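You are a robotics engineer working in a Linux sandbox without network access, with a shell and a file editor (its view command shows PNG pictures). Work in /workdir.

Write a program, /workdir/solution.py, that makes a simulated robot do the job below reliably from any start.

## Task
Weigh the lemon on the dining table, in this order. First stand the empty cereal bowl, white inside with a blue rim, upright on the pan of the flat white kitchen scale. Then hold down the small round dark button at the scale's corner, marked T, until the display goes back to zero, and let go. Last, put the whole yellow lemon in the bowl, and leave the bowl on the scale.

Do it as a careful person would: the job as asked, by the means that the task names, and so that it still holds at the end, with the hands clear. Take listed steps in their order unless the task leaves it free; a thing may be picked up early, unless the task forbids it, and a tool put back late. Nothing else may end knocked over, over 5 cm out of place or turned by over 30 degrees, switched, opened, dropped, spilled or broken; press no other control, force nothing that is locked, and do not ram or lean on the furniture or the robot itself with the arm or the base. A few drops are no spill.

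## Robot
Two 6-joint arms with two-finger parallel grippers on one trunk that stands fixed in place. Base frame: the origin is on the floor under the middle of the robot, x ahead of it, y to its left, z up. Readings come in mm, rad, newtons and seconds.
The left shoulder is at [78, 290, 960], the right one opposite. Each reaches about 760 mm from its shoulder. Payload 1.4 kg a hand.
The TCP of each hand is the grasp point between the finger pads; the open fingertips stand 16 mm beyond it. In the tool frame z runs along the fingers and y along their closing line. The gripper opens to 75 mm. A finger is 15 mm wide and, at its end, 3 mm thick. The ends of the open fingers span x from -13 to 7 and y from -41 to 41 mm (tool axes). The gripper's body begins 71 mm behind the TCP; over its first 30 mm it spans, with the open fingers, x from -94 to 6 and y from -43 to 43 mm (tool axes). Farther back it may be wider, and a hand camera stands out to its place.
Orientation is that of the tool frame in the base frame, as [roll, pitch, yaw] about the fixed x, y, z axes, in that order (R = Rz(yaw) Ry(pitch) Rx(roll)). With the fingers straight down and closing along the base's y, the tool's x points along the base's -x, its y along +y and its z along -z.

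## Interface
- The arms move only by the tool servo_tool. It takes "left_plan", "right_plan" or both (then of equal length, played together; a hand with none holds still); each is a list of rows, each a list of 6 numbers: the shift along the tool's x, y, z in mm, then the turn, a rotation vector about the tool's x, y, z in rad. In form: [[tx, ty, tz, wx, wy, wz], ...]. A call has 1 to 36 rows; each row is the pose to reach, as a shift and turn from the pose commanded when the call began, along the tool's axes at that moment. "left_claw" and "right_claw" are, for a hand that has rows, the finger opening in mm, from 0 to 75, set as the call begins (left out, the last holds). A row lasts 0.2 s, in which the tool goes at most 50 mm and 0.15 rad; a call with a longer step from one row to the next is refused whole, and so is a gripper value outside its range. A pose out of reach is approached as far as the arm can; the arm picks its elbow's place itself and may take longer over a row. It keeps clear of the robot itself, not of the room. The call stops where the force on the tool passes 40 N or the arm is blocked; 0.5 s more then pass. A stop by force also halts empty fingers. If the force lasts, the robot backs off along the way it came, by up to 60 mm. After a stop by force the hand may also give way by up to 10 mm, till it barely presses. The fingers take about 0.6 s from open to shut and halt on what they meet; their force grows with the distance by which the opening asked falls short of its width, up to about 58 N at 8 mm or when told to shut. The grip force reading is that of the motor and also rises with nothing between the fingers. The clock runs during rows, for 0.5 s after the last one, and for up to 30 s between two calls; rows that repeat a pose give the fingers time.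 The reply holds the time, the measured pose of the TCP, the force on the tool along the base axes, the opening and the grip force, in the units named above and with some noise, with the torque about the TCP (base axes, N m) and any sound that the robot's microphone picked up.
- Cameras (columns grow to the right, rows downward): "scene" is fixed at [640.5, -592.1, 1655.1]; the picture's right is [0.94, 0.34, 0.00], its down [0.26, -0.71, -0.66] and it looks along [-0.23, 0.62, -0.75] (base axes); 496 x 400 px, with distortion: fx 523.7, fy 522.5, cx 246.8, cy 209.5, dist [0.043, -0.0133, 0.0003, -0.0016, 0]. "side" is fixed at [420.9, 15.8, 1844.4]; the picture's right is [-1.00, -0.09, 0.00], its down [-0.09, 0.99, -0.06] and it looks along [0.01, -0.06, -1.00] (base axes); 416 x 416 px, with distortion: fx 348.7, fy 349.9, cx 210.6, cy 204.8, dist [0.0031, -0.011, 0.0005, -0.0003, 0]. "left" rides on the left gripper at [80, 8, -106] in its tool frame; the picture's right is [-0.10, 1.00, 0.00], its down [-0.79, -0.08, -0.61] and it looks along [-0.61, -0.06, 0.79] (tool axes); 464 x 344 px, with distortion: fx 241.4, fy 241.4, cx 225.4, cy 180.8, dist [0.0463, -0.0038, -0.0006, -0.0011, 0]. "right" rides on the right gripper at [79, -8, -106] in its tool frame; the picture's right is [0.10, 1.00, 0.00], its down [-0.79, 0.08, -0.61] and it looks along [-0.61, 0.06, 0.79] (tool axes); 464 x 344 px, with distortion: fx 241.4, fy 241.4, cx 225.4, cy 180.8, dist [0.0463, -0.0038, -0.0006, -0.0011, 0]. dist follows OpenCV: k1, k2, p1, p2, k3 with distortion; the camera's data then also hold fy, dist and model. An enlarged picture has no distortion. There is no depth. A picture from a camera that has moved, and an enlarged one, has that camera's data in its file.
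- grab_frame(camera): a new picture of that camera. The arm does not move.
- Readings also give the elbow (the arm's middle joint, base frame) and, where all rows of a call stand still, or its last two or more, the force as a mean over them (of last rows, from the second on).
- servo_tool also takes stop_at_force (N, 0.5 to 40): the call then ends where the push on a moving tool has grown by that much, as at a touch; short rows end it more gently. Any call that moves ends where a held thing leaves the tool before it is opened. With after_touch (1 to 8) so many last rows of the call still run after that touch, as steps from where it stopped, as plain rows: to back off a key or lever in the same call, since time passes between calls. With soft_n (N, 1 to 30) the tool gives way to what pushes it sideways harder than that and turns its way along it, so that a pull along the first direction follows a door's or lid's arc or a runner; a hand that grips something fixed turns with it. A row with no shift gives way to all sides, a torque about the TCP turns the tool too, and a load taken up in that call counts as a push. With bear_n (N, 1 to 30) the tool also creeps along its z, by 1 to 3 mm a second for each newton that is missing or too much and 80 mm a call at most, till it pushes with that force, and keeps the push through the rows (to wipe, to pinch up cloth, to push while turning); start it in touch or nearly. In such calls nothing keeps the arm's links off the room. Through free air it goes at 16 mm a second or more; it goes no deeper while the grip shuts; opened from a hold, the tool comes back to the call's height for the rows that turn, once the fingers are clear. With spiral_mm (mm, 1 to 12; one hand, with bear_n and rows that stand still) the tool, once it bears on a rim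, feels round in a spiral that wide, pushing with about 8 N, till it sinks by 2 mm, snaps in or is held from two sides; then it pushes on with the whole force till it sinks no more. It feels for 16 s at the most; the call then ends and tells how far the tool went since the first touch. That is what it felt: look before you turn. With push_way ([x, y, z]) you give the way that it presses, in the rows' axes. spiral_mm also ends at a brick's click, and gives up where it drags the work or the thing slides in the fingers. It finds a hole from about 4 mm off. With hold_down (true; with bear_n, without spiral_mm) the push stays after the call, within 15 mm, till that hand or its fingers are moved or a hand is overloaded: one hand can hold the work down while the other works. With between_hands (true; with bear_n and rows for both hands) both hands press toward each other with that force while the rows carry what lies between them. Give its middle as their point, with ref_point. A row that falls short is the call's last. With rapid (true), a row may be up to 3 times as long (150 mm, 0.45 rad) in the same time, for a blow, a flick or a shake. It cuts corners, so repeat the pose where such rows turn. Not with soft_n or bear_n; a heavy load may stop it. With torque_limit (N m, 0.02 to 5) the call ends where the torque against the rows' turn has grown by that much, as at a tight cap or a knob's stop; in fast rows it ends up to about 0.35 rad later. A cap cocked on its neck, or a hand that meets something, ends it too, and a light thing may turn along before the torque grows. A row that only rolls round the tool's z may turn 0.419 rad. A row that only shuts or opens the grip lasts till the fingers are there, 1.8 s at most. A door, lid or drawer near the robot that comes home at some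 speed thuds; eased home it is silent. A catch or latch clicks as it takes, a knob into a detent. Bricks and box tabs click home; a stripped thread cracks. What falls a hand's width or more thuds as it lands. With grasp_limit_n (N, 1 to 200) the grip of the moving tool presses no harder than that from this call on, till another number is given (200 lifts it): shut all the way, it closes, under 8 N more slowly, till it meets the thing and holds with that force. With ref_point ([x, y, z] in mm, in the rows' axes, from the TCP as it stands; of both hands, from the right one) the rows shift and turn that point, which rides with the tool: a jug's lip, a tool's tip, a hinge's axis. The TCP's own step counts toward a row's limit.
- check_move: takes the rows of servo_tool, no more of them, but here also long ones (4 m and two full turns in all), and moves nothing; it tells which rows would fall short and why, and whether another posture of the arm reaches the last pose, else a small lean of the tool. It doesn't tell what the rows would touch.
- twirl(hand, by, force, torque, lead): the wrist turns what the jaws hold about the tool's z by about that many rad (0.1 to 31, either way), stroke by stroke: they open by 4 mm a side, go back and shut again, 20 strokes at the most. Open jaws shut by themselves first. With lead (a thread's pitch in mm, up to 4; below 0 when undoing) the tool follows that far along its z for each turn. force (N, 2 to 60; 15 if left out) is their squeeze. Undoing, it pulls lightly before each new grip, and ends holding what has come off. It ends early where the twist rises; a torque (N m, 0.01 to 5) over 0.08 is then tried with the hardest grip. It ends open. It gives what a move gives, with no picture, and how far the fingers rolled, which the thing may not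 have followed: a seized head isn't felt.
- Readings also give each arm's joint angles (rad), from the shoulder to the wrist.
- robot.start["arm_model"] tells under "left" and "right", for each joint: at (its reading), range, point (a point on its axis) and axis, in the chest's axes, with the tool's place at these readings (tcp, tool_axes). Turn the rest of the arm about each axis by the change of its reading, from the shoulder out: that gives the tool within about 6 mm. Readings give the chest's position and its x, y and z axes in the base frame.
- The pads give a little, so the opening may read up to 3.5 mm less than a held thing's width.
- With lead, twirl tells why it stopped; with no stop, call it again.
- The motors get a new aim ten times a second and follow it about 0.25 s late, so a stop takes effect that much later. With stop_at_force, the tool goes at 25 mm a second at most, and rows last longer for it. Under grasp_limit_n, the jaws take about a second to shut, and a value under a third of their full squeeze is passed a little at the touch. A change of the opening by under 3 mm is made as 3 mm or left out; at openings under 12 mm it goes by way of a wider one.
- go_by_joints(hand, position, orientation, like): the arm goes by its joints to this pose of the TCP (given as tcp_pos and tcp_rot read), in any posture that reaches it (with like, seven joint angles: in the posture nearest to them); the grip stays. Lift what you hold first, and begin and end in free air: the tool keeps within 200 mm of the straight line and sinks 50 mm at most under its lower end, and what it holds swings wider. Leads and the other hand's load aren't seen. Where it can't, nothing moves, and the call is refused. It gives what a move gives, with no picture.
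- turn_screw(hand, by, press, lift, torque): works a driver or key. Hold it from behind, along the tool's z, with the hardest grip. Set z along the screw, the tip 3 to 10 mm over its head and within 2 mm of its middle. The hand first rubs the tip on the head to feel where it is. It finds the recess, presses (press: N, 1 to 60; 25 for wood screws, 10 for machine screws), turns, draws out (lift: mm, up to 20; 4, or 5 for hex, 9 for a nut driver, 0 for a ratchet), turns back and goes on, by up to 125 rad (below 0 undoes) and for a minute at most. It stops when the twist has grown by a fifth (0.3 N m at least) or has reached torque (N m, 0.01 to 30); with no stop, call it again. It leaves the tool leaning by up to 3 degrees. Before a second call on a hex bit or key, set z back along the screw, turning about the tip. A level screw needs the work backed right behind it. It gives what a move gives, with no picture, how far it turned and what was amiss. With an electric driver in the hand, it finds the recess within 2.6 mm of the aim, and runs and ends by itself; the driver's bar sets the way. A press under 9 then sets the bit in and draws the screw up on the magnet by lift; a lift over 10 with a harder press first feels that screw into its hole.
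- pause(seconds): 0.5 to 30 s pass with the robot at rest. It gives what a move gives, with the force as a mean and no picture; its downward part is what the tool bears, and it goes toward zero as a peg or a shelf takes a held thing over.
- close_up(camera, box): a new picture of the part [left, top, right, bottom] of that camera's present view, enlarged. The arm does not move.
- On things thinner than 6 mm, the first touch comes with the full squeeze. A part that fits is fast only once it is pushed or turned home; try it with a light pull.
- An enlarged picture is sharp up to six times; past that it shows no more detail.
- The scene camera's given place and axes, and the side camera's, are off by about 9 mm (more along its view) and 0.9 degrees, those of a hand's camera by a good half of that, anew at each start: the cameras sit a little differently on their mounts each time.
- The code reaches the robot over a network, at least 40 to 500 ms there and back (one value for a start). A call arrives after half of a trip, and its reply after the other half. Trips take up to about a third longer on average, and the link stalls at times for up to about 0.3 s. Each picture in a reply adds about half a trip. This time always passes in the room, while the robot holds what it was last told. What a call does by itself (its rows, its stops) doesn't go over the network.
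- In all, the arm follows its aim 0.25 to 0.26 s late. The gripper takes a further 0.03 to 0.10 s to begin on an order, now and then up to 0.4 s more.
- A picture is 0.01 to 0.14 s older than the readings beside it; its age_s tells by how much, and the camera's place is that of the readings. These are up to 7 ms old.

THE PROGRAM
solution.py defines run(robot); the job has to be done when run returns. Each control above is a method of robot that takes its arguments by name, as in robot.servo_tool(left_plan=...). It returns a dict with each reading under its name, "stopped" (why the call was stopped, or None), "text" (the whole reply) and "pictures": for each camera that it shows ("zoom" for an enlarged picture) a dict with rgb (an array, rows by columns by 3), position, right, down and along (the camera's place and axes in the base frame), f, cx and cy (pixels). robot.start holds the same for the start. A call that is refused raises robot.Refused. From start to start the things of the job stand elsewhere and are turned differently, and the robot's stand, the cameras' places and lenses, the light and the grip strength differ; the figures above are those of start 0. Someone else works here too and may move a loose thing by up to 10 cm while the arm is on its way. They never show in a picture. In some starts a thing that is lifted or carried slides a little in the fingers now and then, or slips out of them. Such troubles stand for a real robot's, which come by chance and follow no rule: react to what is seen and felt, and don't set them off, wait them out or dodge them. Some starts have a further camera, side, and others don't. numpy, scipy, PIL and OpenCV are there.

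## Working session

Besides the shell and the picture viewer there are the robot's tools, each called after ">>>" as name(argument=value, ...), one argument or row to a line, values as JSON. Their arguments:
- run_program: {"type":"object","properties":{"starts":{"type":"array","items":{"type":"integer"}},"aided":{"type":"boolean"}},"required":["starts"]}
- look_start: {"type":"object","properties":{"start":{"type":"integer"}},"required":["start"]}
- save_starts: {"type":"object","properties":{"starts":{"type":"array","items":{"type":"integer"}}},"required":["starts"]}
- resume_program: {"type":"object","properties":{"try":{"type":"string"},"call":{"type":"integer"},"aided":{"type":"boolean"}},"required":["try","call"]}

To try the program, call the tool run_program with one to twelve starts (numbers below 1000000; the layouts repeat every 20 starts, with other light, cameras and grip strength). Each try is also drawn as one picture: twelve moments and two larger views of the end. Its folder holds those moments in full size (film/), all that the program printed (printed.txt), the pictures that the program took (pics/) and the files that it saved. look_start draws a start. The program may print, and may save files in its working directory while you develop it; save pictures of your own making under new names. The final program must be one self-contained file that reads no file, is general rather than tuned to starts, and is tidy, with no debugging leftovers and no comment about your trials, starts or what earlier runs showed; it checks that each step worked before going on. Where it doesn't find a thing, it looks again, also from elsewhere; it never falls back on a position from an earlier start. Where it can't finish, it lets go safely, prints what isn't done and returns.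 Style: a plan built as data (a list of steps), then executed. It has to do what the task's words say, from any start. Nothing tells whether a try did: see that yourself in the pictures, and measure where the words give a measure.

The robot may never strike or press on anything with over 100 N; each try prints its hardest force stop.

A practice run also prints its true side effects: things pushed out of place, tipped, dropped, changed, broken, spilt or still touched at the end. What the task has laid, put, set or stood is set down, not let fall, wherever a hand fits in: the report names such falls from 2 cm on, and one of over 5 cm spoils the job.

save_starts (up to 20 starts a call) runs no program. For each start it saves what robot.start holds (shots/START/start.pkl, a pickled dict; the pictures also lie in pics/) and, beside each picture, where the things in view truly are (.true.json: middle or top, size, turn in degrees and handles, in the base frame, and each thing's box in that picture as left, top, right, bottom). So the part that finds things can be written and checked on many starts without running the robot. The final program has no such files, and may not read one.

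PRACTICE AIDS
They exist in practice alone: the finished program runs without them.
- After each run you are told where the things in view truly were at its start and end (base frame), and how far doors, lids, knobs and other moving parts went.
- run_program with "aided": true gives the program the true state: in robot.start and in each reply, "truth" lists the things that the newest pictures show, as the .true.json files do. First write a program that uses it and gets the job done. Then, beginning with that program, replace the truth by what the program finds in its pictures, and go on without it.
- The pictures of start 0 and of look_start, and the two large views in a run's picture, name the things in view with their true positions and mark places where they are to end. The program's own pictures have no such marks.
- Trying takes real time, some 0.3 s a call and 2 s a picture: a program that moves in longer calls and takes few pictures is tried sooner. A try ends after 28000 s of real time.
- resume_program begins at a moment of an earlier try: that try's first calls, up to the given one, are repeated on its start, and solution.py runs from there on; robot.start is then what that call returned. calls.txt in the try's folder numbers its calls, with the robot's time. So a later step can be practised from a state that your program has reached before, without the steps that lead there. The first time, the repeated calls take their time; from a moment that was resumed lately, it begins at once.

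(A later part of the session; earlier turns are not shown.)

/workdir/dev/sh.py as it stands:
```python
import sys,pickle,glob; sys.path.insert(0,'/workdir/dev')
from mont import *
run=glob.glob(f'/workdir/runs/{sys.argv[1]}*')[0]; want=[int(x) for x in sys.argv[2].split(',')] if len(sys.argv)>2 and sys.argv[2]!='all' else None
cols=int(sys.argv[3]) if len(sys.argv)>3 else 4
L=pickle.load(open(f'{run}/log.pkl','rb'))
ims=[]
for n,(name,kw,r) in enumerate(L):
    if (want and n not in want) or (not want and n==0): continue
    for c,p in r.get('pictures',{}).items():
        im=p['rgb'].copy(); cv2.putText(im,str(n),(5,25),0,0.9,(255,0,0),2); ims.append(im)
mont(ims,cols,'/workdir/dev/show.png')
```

View /workdir/dev/show.png

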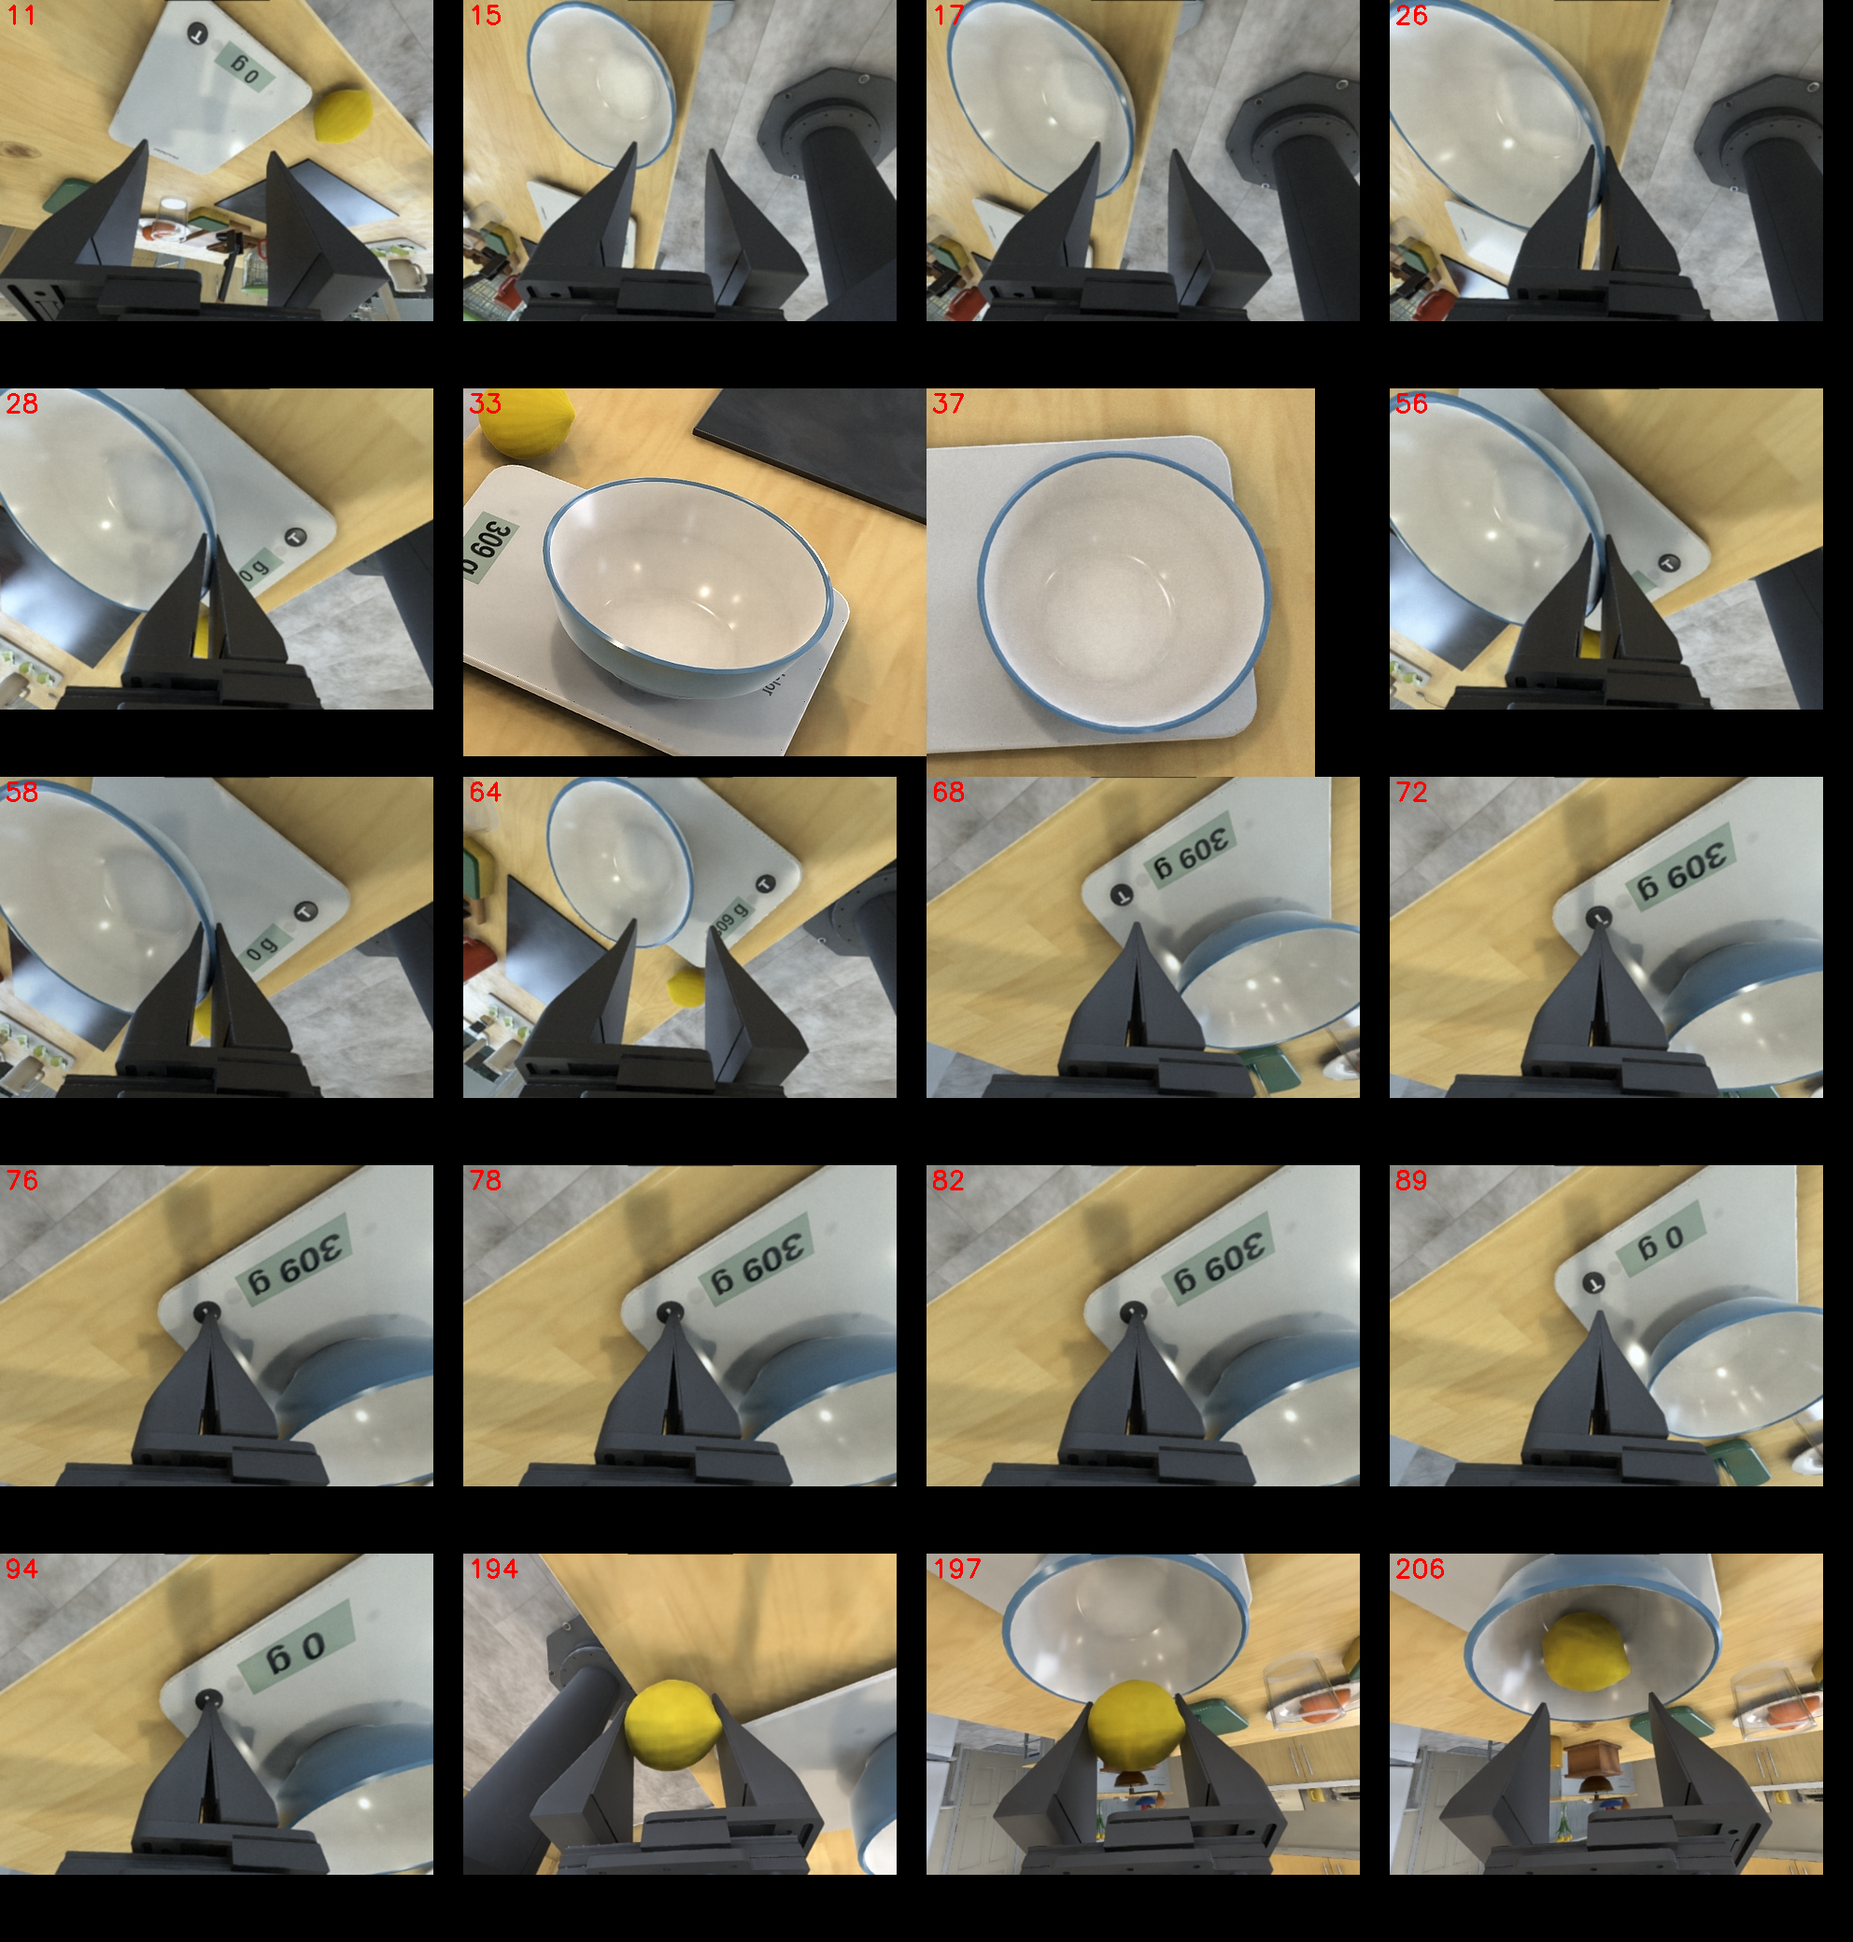

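```bash
cd /workdir; cat > solution.py <<'EOF'
import numpy as np, pickle
from scipy.spatial.transform import Rotation
def run(robot):
    L=[("start",{},robot.start)]
    def do(name,**kw):
        r=getattr(robot,name)(**kw); L.append((name,kw,r))
        if 'time' in r: print(len(L)-1,name,r['time'],r['right_tcp_pos'],r['right_ft_force'],r.get('right_mean force'),r.get('right_still pressing with'),r.get('heard'),r['stopped'])
        else: print(len(L)-1,name,[ {k:v for k,v in t.items() if k not in('box','size')} for t in r.get('truth',[]) if 'button' in t['name']])
        return r
    print(robot.start.keys())
    R=Rotation.from_euler('xyz',robot.start['right_tcp_rot']).as_matrix()
    down=(np.array([0,0,-1.])@R)
    do('grab_frame',camera='right')
    do('servo_tool',right_plan=np.zeros((8,6)).tolist(),bear_n=8,hold_down=True,push_way=down.tolist())
    for s in (0.5,1,2,4,8,15):
        do('grab_frame',camera='right'); do('pause',seconds=s)
    do('grab_frame',camera='right')
    for i in range(7):
        do('servo_tool',right_plan=[list(-6*down)+[0,0,0]]*2); do('grab_frame',camera='right')
    do('pause',seconds=3); do('grab_frame',camera='right')
    pickle.dump(L,open('log.pkl','wb'))
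EOF
```

```text
(no output)
```

>>> resume_program(
  try="runs/005_start1",
  call=74,
  aided=true,
)

```text
start 1: the program ran to its end; ended at 151 s after 31 calls; force stops 0; side effects: none; picture: runs/006_start1/film.png
truly, at the start (base frame, mm): cereal bowl middle [462.0, -287.0, 781.0], turned 173.0 degrees; kitchen scale pan top [568.0, 10.0, 768.0], turned -90.0 degrees; kitchen scale tare button middle [464.0, -45.0, 769.0], slid to -0.0 (shut 0.0, open 2.0); lemon middle [440.0, 130.0, 777.0]; kitchen scale middle [550.0, 10.0, 759.0], turned -90.0 degrees
truly, at the end (base frame, mm): cereal bowl middle [576.0, 14.0, 799.0], turned 170.0 degrees; kitchen scale pan top [568.0, 10.0, 768.0], turned -90.0 degrees; kitchen scale tare button middle [464.0, -45.0, 769.0], slid to -0.0 (shut 0.0, open 2.0); lemon middle [440.0, 130.0, 777.0]; kitchen scale middle [550.0, 10.0, 759.0], turned -90.0 degrees; juice glass middle [826.0, 118.0, 793.0], turned 180.0 degrees; slate mat middle [657.0, 376.0, 753.0], turned 178.0 degrees
truly, parts that move: kitchen scale tare button slides from 0 (shut) to 2 (open) mm: -0 at the start, -0 to 2 on the way, -0 at the end
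one
15 grab_frame [{'name': 'kitchen scale tare button', 'centre': [464.0, -45.0, 767.0], 'handles': [[464.0, -45.0, 768.0]], 'moves': 'slides', 'axis': [0.0, 0.0, -1.0], 'now': 2.0, 'shut_open': [0.0, 2.0]}]
16 servo_tool 139.8 [464.4, -46.4, 784.7] [-3.7, -2.0, 8.2] None None None None
17 grab_frame [{'name': 'kitchen scale tare button', 'centre': [464.0, -45.0, 767.0], 'handles': [[464.0, -45.0, 768.0]], 'moves': 'slides', 'axis': [0.0, 0.0, -1.0], 'now': 2.0, 'shut_open': [0.0, 2.0]}]
18 servo_tool 141.0 [464.3, -46.5, 784.9] [0.0, 0.5, 6.4] None None None None
19 grab_frame [{'name': 'kitchen scale tare button', 'centre': [464.0, -45.0, 767.0], 'handles': [[464.0, -45.0, 768.0]], 'moves': 'slides', 'axis': [0.0, 0.0, -1.0], 'now': 2.0, 'shut_open': [0.0, 2.0]}]
20 servo_tool 142.1 [464.2, -46.2, 785.4] [2.1, 0.7, 4.6] None None None None
21 grab_frame [{'name': 'kitchen scale tare button', 'centre': [464.0, -45.0, 767.0], 'handles': [[464.0, -45.0, 768.0]], 'moves': 'slides', 'axis': [0.0, 0.0, -1.0], 'now': 2.0, 'shut_open': [0.0, 2.0]}]
22 servo_tool 143.2 [464.5, -46.6, 785.6] [0.0, -0.1, 2.8] None None None None
23 grab_frame [{'name': 'kitchen scale tare button', 'centre': [464.0, -45.0, 767.0], 'handles': [[464.0, -45.0, 768.0]], 'moves': 'slides', 'axis': [0.0, 0.0, -1.0], 'now': 2.0, 'shut_open': [0.0, 2.0]}]
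24 servo_tool 144.4 [464.6, -46.6, 786.9] [-2.7, -0.6, 0.4] None None None None
25 grab_frame [{'name': 'kitchen scale tare button', 'centre': [464.0, -45.0, 768.0], 'handles': [[464.0, -45.0, 770.0]], 'moves': 'slides', 'axis': [0.0, 0.0, -1.0], 'now': 0.9, 'shut_open': [0.0, 2.0]}]
26 servo_tool 145.5 [463.7, -47.3, 788.1] [-1.2, 0.2, -1.0] None None None None
27 grab_frame [{'name': 'kitchen scale tare button', 'centre': [464.0, -45.0, 769.0], 'handles': [[464.0, -45.0, 770.0]], 'moves': 'slides', 'axis': [0.0, 0.0, -1.0], 'now': 0.0, 'shut_open': [0.0, 2.0]}]
28 servo_tool 146.7 [460.0, -50.6, 788.7] [-6.0, -3.0, -1.6] None None None None
29 grab_frame [{'name': 'kitchen scale tare button', 'centre': [464.0, -45.0, 769.0], 'handles': [[464.0, -45.0, 771.0]], 'moves': 'slides', 'axis': [0.0, 0.0, -1.0], 'now': -0.0, 'shut_open': [0.0, 2.0]}]
30 pause 150.5 [461.2, -50.1, 790.5] [-2.3, -1.2, -0.8] [-1.28, -0.93, -1.23] None None None
31 grab_frame [{'name': 'kitchen scale tare button', 'centre': [464.0, -45.0, 769.0], 'handles': [[464.0, -45.0, 771.0]], 'moves': 'slides', 'axis': [0.0, 0.0, -1.0], 'now': -0.0, 'shut_open': [0.0, 2.0]}]
```

```bash
cd /workdir/dev; cut -c1-220 ../runs/006_start1/printed.txt | head -18; python sh.py 006 all 4
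```

```text
dict_keys(['stopped', 'text', 'time', 'left_tcp_pos', 'left_tcp_rot', 'left_ft_force', 'left_torque', 'left_finger_gap', 'left_grip_force', 'left_joint angles', 'left_elbow', 'right_tcp_pos', 'right_tcp_rot', 'right_ft_f
1 grab_frame [{'name': 'kitchen scale tare button', 'centre': [464.0, -45.0, 769.0], 'handles': [[464.0, -45.0, 771.0]], 'moves': 'slides', 'axis': [0.0, 0.0, -1.0], 'now': -0.0, 'shut_open': [0.0, 2.0]}]
2 servo_tool 103.8 [464.8, -47.3, 784.6] [-1.9, -2.1, 7.2] [-3.25, -1.48, 6.51] 8 click None
3 grab_frame [{'name': 'kitchen scale tare button', 'centre': [464.0, -45.0, 767.0], 'handles': [[464.0, -45.0, 768.0]], 'moves': 'slides', 'axis': [0.0, 0.0, -1.0], 'now': 2.0, 'shut_open': [0.0, 2.0]}]
4 pause 105.0 [464.8, -47.3, 784.5] [-3.3, -2.0, 7.6] [-3.51, -1.9, 8.7] 8 None None
5 grab_frame [{'name': 'kitchen scale tare button', 'centre': [464.0, -45.0, 767.0], 'handles': [[464.0, -45.0, 768.0]], 'moves': 'slides', 'axis': [0.0, 0.0, -1.0], 'now': 2.0, 'shut_open': [0.0, 2.0]}]
6 pause 106.8 [464.7, -47.1, 784.3] [-3.6, -1.9, 8.9] [-3.14, -1.9, 9.56] 8 None None
7 grab_frame [{'name': 'kitchen scale tare button', 'centre': [464.0, -45.0, 767.0], 'handles': [[464.0, -45.0, 768.0]], 'moves': 'slides', 'axis': [0.0, 0.0, -1.0], 'now': 2.0, 'shut_open': [0.0, 2.0]}]
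8 pause 109.5 [464.7, -47.1, 784.2] [-4.3, -3.1, 9.9] [-3.69, -2.18, 10.06] 8 None None
9 grab_frame [{'name': 'kitchen scale tare button', 'centre': [464.0, -45.0, 767.0], 'handles': [[464.0, -45.0, 768.0]], 'moves': 'slides', 'axis': [0.0, 0.0, -1.0], 'now': 2.0, 'shut_open': [0.0, 2.0]}]
10 pause 114.2 [464.6, -47.0, 784.2] [-3.3, -2.8, 9.3] [-3.55, -2.16, 10.26] 8 None None
11 grab_frame [{'name': 'kitchen scale tare button', 'centre': [464.0, -45.0, 767.0], 'handles': [[464.0, -45.0, 768.0]], 'moves': 'slides', 'axis': [0.0, 0.0, -1.0], 'now': 2.0, 'shut_open': [0.0, 2.0]}]
12 pause 122.9 [464.6, -46.9, 784.2] [-3.6, -1.7, 9.9] [-3.38, -2.19, 10.22] 8 None None
13 grab_frame [{'name': 'kitchen scale tare button', 'centre': [464.0, -45.0, 767.0], 'handles': [[464.0, -45.0, 768.0]], 'moves': 'slides', 'axis': [0.0, 0.0, -1.0], 'now': 2.0, 'shut_open': [0.0, 2.0]}]
14 pause 138.7 [464.3, -46.3, 784.4] [0.2, -0.3, 10.1] [-2.14, -1.68, 10.23] 8 None None
15 grab_frame [{'name': 'kitchen scale tare button', 'centre': [464.0, -45.0, 767.0], 'handles': [[464.0, -45.0, 768.0]], 'moves': 'slides', 'axis': [0.0, 0.0, -1.0], 'now': 2.0, 'shut_open': [0.0, 2.0]}]
16 servo_tool 139.8 [464.4, -46.4, 784.7] [-3.7, -2.0, 8.2] None None None None
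17 grab_frame [{'name': 'kitchen scale tare button', 'centre': [464.0, -45.0, 767.0], 'handles': [[464.0, -45.0, 768.0]], 'moves': 'slides', 'axis': [0.0, 0.0, -1.0], 'now': 2.0, 'shut_open': [0.0, 2.0]}]
```

View /workdir/dev/show.png

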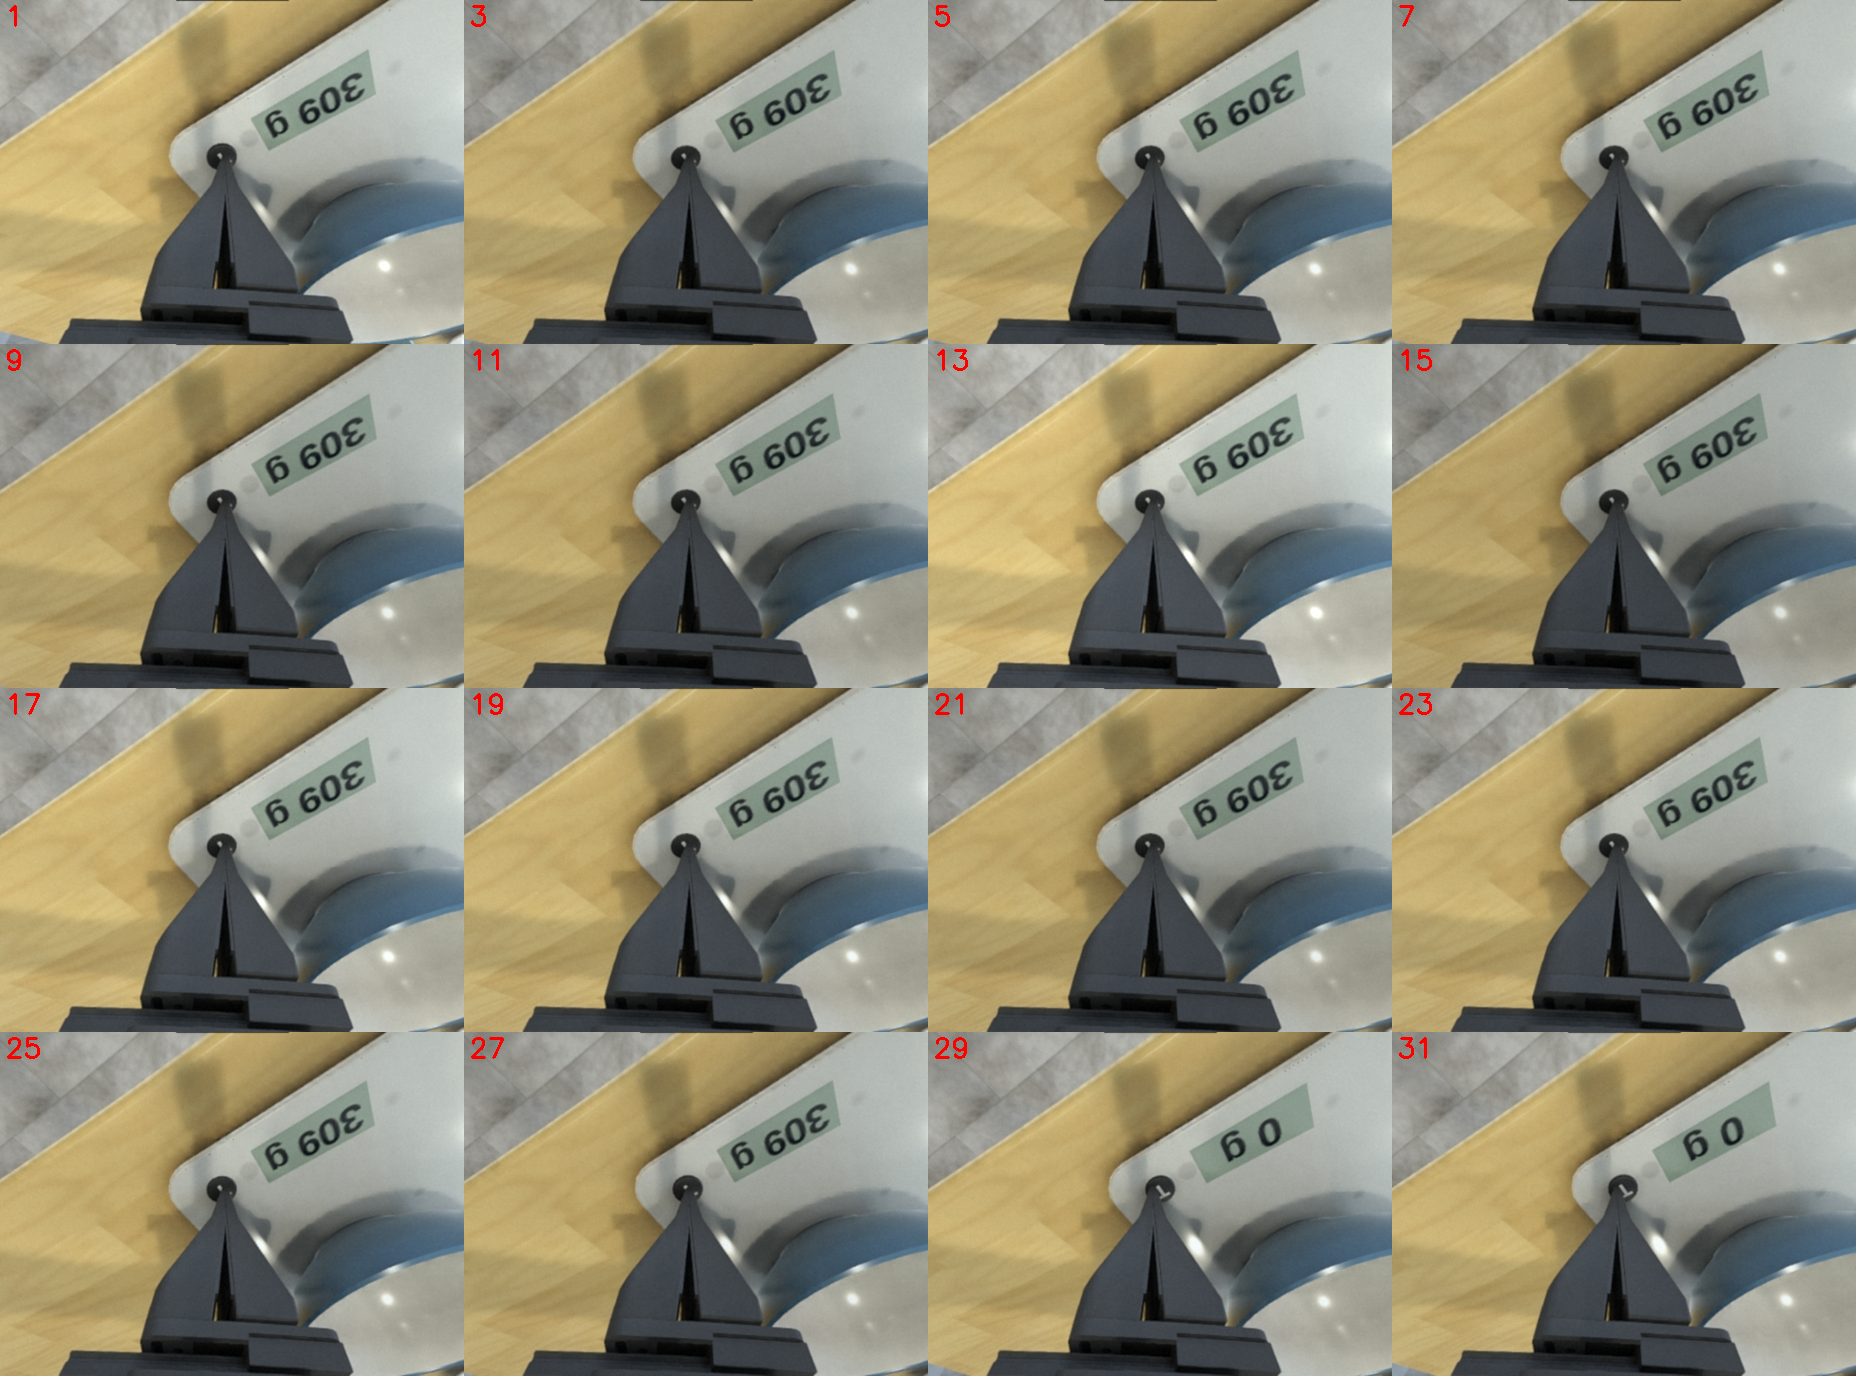

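```bash
cd /workdir; cat > solution.py <<'EOF'
import numpy as np, pickle
from scipy.spatial.transform import Rotation
def run(robot):
    L=[("start",{},robot.start)]
    def do(name,**kw):
        r=getattr(robot,name)(**kw); L.append((name,kw,r))
        if 'time' in r: print(len(L)-1,name,r['time'],r['right_tcp_pos'],r['right_ft_force'],r.get('right_mean force'),r.get('right_still pressing with'),r.get('heard'),r['stopped'])
        else: print(len(L)-1,name,[t['now'] for t in r.get('truth',[]) if 'button' in t['name']])
        return r
    R=Rotation.from_euler('xyz',robot.start['right_tcp_rot']).as_matrix()
    down=(np.array([0,0,-1.])@R)
    row=lambda d:list(d*down)+[0,0,0]
    # short tap
    do('servo_tool',right_plan=[row(22),row(22),row(-12),row(-12),row(-12)])
    do('grab_frame',camera='right'); do('pause',seconds=3); do('grab_frame',camera='right')
    do('servo_tool',right_plan=[row(12)]*3)
    for i in range(6):
        do('servo_tool',right_plan=[row(3)]*2); do('pause',seconds=4); do('grab_frame',camera='right')
    do('grab_frame',camera='scene'); do('close_up',camera='scene',box=[316,196,472,352])
    do('servo_tool',right_plan=[row(-20),row(-40),row(-40)]); do('grab_frame',camera='right')
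    do('pause',seconds=1); do('grab_frame',camera='right')
    pickle.dump(L,open('log.pkl','wb'))
EOF
```

```text
(no output)
```

>>> resume_program(
  try="runs/005_start1",
  call=74,
  aided=true,
)

```text
start 1: the program ran to its end; ended at 146 s after 29 calls; force stops 0; side effects: none; picture: runs/007_start1/film.png
truly, at the start (base frame, mm): cereal bowl middle [462.0, -287.0, 781.0], turned 173.0 degrees; kitchen scale pan top [568.0, 10.0, 768.0], turned -90.0 degrees; kitchen scale tare button middle [464.0, -45.0, 769.0], slid to -0.0 (shut 0.0, open 2.0); lemon middle [440.0, 130.0, 777.0]; kitchen scale middle [550.0, 10.0, 759.0], turned -90.0 degrees
truly, at the end (base frame, mm): cereal bowl middle [576.0, 14.0, 799.0], turned 170.0 degrees; kitchen scale pan top [568.0, 10.0, 768.0], turned -90.0 degrees; kitchen scale tare button middle [464.0, -45.0, 769.0], slid to -0.0 (shut 0.0, open 2.0); lemon middle [440.0, 130.0, 777.0]; kitchen scale middle [550.0, 10.0, 759.0], turned -90.0 degrees; juice glass middle [826.0, 118.0, 793.0], turned 180.0 degrees; slate mat middle [657.0, 376.0, 753.0], turned 178.0 degrees
truly, parts that move: kitchen scale tare button slides from 0 (shut) to 2 (open) mm: -0 at the start, -0 to 2 on the way, -0 at the end
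1 servo_tool 103.1 [460.6, -49.6, 790.3] [-3.6, -2.8, -0.8] [-3.06, -2.01, -0.89] None click None
2 grab_frame [-0.0]
3 pause 106.8 [460.8, -49.5, 790.5] [-2.8, -1.7, -0.8] [-3.36, -1.49, -0.44] None None None
4 grab_frame [-0.0]
5 servo_tool 108.1 [466.3, -46.9, 789.0] [-0.6, 0.3, 1.2] [0.63, 0.58, 2.07] None None None
6 servo_tool 109.1 [466.2, -47.3, 787.2] [3.6, 2.3, 1.0] None None None None
7 pause 113.7 [465.9, -47.0, 786.9] [1.1, 0.9, 2.2] [0.98, 0.68, 2.32] None None None
8 grab_frame [0.7]
9 servo_tool 115.0 [465.9, -47.2, 786.3] [1.0, 0.9, 3.2] None None click None
10 pause 119.5 [465.9, -47.2, 786.1] [0.7, -0.7, 2.3] [0.31, 0.43, 2.93] None None None
11 grab_frame [1.5]
12 servo_tool 120.8 [465.9, -47.2, 785.5] [0.5, 0.3, 4.1] None None None None
13 pause 125.4 [465.8, -47.1, 785.4] [0.2, -0.1, 4.3] [0.17, 0.15, 4.2] None None None
14 grab_frame [2.0]
15 servo_tool 126.6 [465.6, -46.7, 785.3] [0.0, -1.0, 5.5] None None None None
16 pause 131.2 [465.6, -46.7, 785.3] [-0.5, 0.4, 4.5] [0.21, -0.16, 5.13] None None None
17 grab_frame [2.0]
18 servo_tool 132.3 [465.6, -46.8, 785.1] [0.1, 0.0, 5.7] None None None None
19 pause 136.9 [465.6, -46.7, 785.1] [0.1, -0.1, 5.6] [0.13, -0.21, 6.08] None None None
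20 grab_frame [2.0]
21 servo_tool 138.1 [465.7, -46.8, 785.0] [0.6, -0.5, 6.3] None None None None
22 pause 142.8 [465.6, -46.7, 785.0] [-0.4, -0.7, 6.4] [-0.03, -0.36, 6.91] None None None
23 grab_frame [2.0]
24 grab_frame [2.0]
25 close_up [2.0]
26 servo_tool 144.4 [457.4, -50.2, 792.2] [-1.1, -1.3, -2.1] None None None None
27 grab_frame [-0.0]
28 pause 146.2 [457.7, -50.2, 792.5] [0.7, 0.9, -2.4] [1.03, 0.49, -2.37] None None None
29 grab_frame [-0.0]
```

```bash
cd /workdir/dev; cut -c1-220 ../runs/007_start1/printed.txt; python sh.py 007 all 4
```

```text
1 servo_tool 103.1 [460.6, -49.6, 790.3] [-3.6, -2.8, -0.8] [-3.06, -2.01, -0.89] None click None
2 grab_frame [-0.0]
3 pause 106.8 [460.8, -49.5, 790.5] [-2.8, -1.7, -0.8] [-3.36, -1.49, -0.44] None None None
4 grab_frame [-0.0]
5 servo_tool 108.1 [466.3, -46.9, 789.0] [-0.6, 0.3, 1.2] [0.63, 0.58, 2.07] None None None
6 servo_tool 109.1 [466.2, -47.3, 787.2] [3.6, 2.3, 1.0] None None None None
7 pause 113.7 [465.9, -47.0, 786.9] [1.1, 0.9, 2.2] [0.98, 0.68, 2.32] None None None
8 grab_frame [0.7]
9 servo_tool 115.0 [465.9, -47.2, 786.3] [1.0, 0.9, 3.2] None None click None
10 pause 119.5 [465.9, -47.2, 786.1] [0.7, -0.7, 2.3] [0.31, 0.43, 2.93] None None None
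11 grab_frame [1.5]
12 servo_tool 120.8 [465.9, -47.2, 785.5] [0.5, 0.3, 4.1] None None None None
13 pause 125.4 [465.8, -47.1, 785.4] [0.2, -0.1, 4.3] [0.17, 0.15, 4.2] None None None
14 grab_frame [2.0]
15 servo_tool 126.6 [465.6, -46.7, 785.3] [0.0, -1.0, 5.5] None None None None
16 pause 131.2 [465.6, -46.7, 785.3] [-0.5, 0.4, 4.5] [0.21, -0.16, 5.13] None None None
17 grab_frame [2.0]
18 servo_tool 132.3 [465.6, -46.8, 785.1] [0.1, 0.0, 5.7] None None None None
19 pause 136.9 [465.6, -46.7, 785.1] [0.1, -0.1, 5.6] [0.13, -0.21, 6.08] None None None
20 grab_frame [2.0]
21 servo_tool 138.1 [465.7, -46.8, 785.0] [0.6, -0.5, 6.3] None None None None
22 pause 142.8 [465.6, -46.7, 785.0] [-0.4, -0.7, 6.4] [-0.03, -0.36, 6.91] None None None
23 grab_frame [2.0]
24 grab_frame [2.0]
25 close_up [2.0]
26 servo_tool 144.4 [457.4, -50.2, 792.2] [-1.1, -1.3, -2.1] None None None None
27 grab_frame [-0.0]
28 pause 146.2 [457.7, -50.2, 792.5] [0.7, 0.9, -2.4] [1.03, 0.49, -2.37] None None None
29 grab_frame [-0.0]
```

View /workdir/dev/show.png

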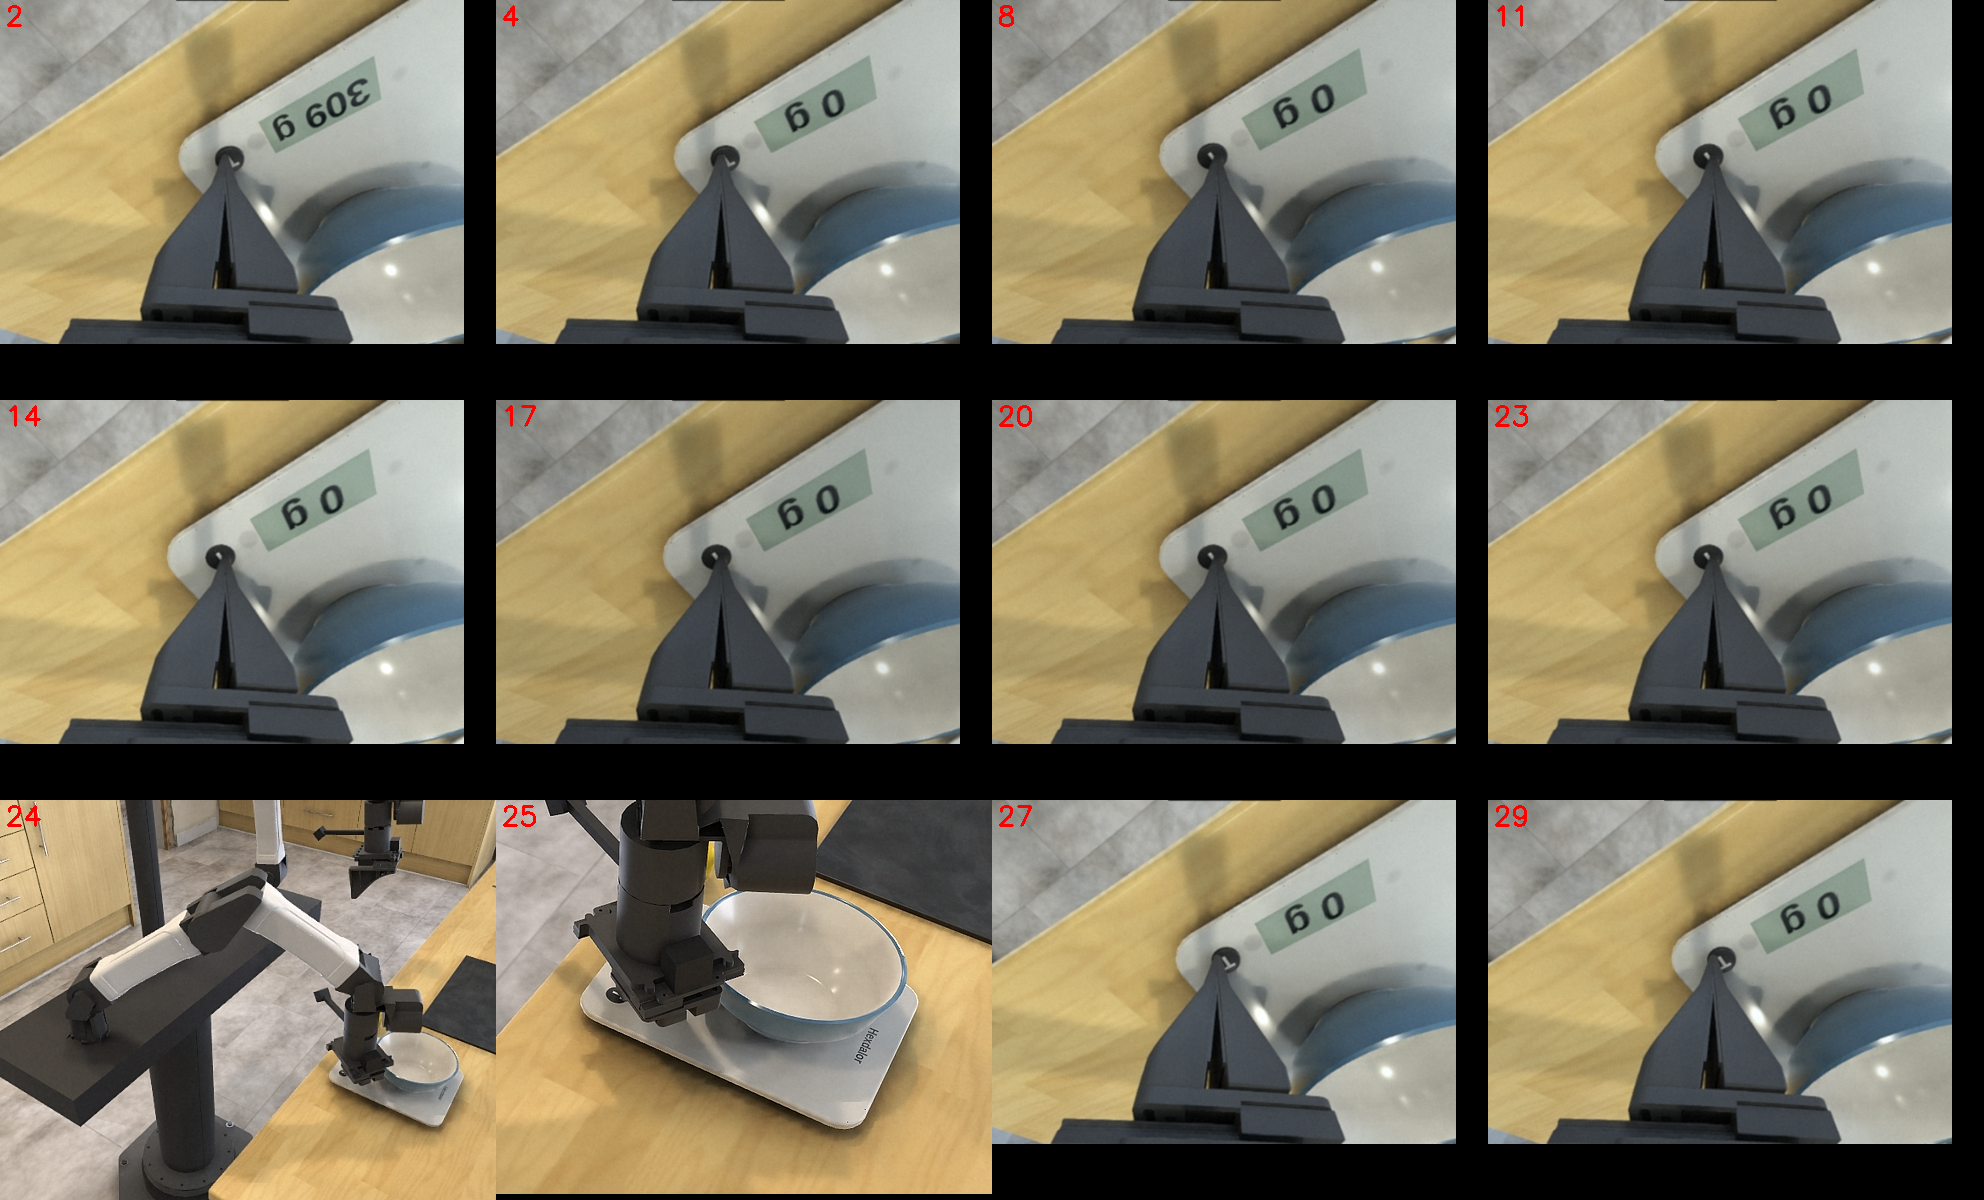

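```bash
cd /workdir; python - <<'EOF'
s=open('solution.py').read()
i=s.index("    # short tap"); j=s.index("    for i in range(6)")
s=s[:i]+s[j:]
s=s.replace("for i in range(6)","for i in range(5)").replace("seconds=4","seconds=6").replace("    do('grab_frame',camera='scene'); do('close_up',camera='scene',box=[316,196,472,352])\n","")
open('solution.py','w').write(s)
EOF
```

```text
(no output)
```

>>> resume_program(
  try="runs/005_start1",
  call=74,
  aided=true,
)

```text
start 1: the program ran to its end; ended at 143 s after 19 calls; force stops 0; side effects: none; picture: runs/008_start1/film.png
truly, at the start (base frame, mm): cereal bowl middle [462.0, -287.0, 781.0], turned 173.0 degrees; kitchen scale pan top [568.0, 10.0, 768.0], turned -90.0 degrees; kitchen scale tare button middle [464.0, -45.0, 769.0], slid to -0.0 (shut 0.0, open 2.0); lemon middle [440.0, 130.0, 777.0]; kitchen scale middle [550.0, 10.0, 759.0], turned -90.0 degrees
truly, at the end (base frame, mm): cereal bowl middle [576.0, 14.0, 799.0], turned 170.0 degrees; kitchen scale pan top [568.0, 10.0, 768.0], turned -90.0 degrees; kitchen scale tare button middle [464.0, -45.0, 769.0], slid to -0.0 (shut 0.0, open 2.0); lemon middle [440.0, 130.0, 777.0]; kitchen scale middle [550.0, 10.0, 759.0], turned -90.0 degrees; juice glass middle [826.0, 118.0, 793.0], turned 180.0 degrees; slate mat middle [657.0, 376.0, 753.0], turned 178.0 degrees
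truly, parts that move: kitchen scale tare button slides from 0 (shut) to 2 (open) mm: -0 at the start, -0 to 2 on the way, -0 at the end
1 servo_tool 102.5 [464.8, -47.5, 787.2] [-3.7, -2.1, 2.1] None None None None
2 pause 109.1 [464.9, -47.5, 787.1] [-3.0, -1.5, 2.4] [-4.07, -1.35, 2.15] None None None
3 grab_frame [0.7]
4 servo_tool 110.2 [465.0, -47.5, 786.3] [-2.9, -1.4, 2.7] None None click None
5 pause 116.8 [465.0, -47.5, 786.1] [-3.7, -1.3, 3.2] [-3.23, -1.06, 2.9] None None None
6 grab_frame [1.4]
7 servo_tool 118.0 [465.4, -47.6, 785.5] [-0.2, -0.6, 4.2] None None None None
8 pause 124.5 [465.3, -47.6, 785.5] [0.5, 0.2, 4.1] [0.0, 0.22, 4.17] None None None
9 grab_frame [2.0]
10 servo_tool 125.7 [465.3, -47.5, 785.3] [-3.0, -1.9, 5.5] None None None None
11 pause 132.3 [465.3, -47.4, 785.3] [-3.5, -1.4, 5.0] [-3.43, -1.63, 5.19] None None None
12 grab_frame [2.0]
13 servo_tool 133.4 [465.2, -47.4, 785.2] [-3.1, -2.3, 5.7] None None None None
14 pause 140.0 [465.2, -47.3, 785.2] [-3.0, -1.7, 5.6] [-3.12, -1.58, 5.93] None None None
15 grab_frame [2.0]
16 servo_tool 141.4 [458.8, -49.7, 797.3] [2.2, 0.5, -2.5] None None None None
17 grab_frame [-0.0]
18 pause 143.1 [458.8, -49.6, 797.3] [1.4, 0.8, -1.8] [1.04, 0.63, -1.95] None None None
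19 grab_frame [-0.0]
```

```bash
cd /workdir/dev; python sh.py 008 all 4
```

```text
(no output)
```

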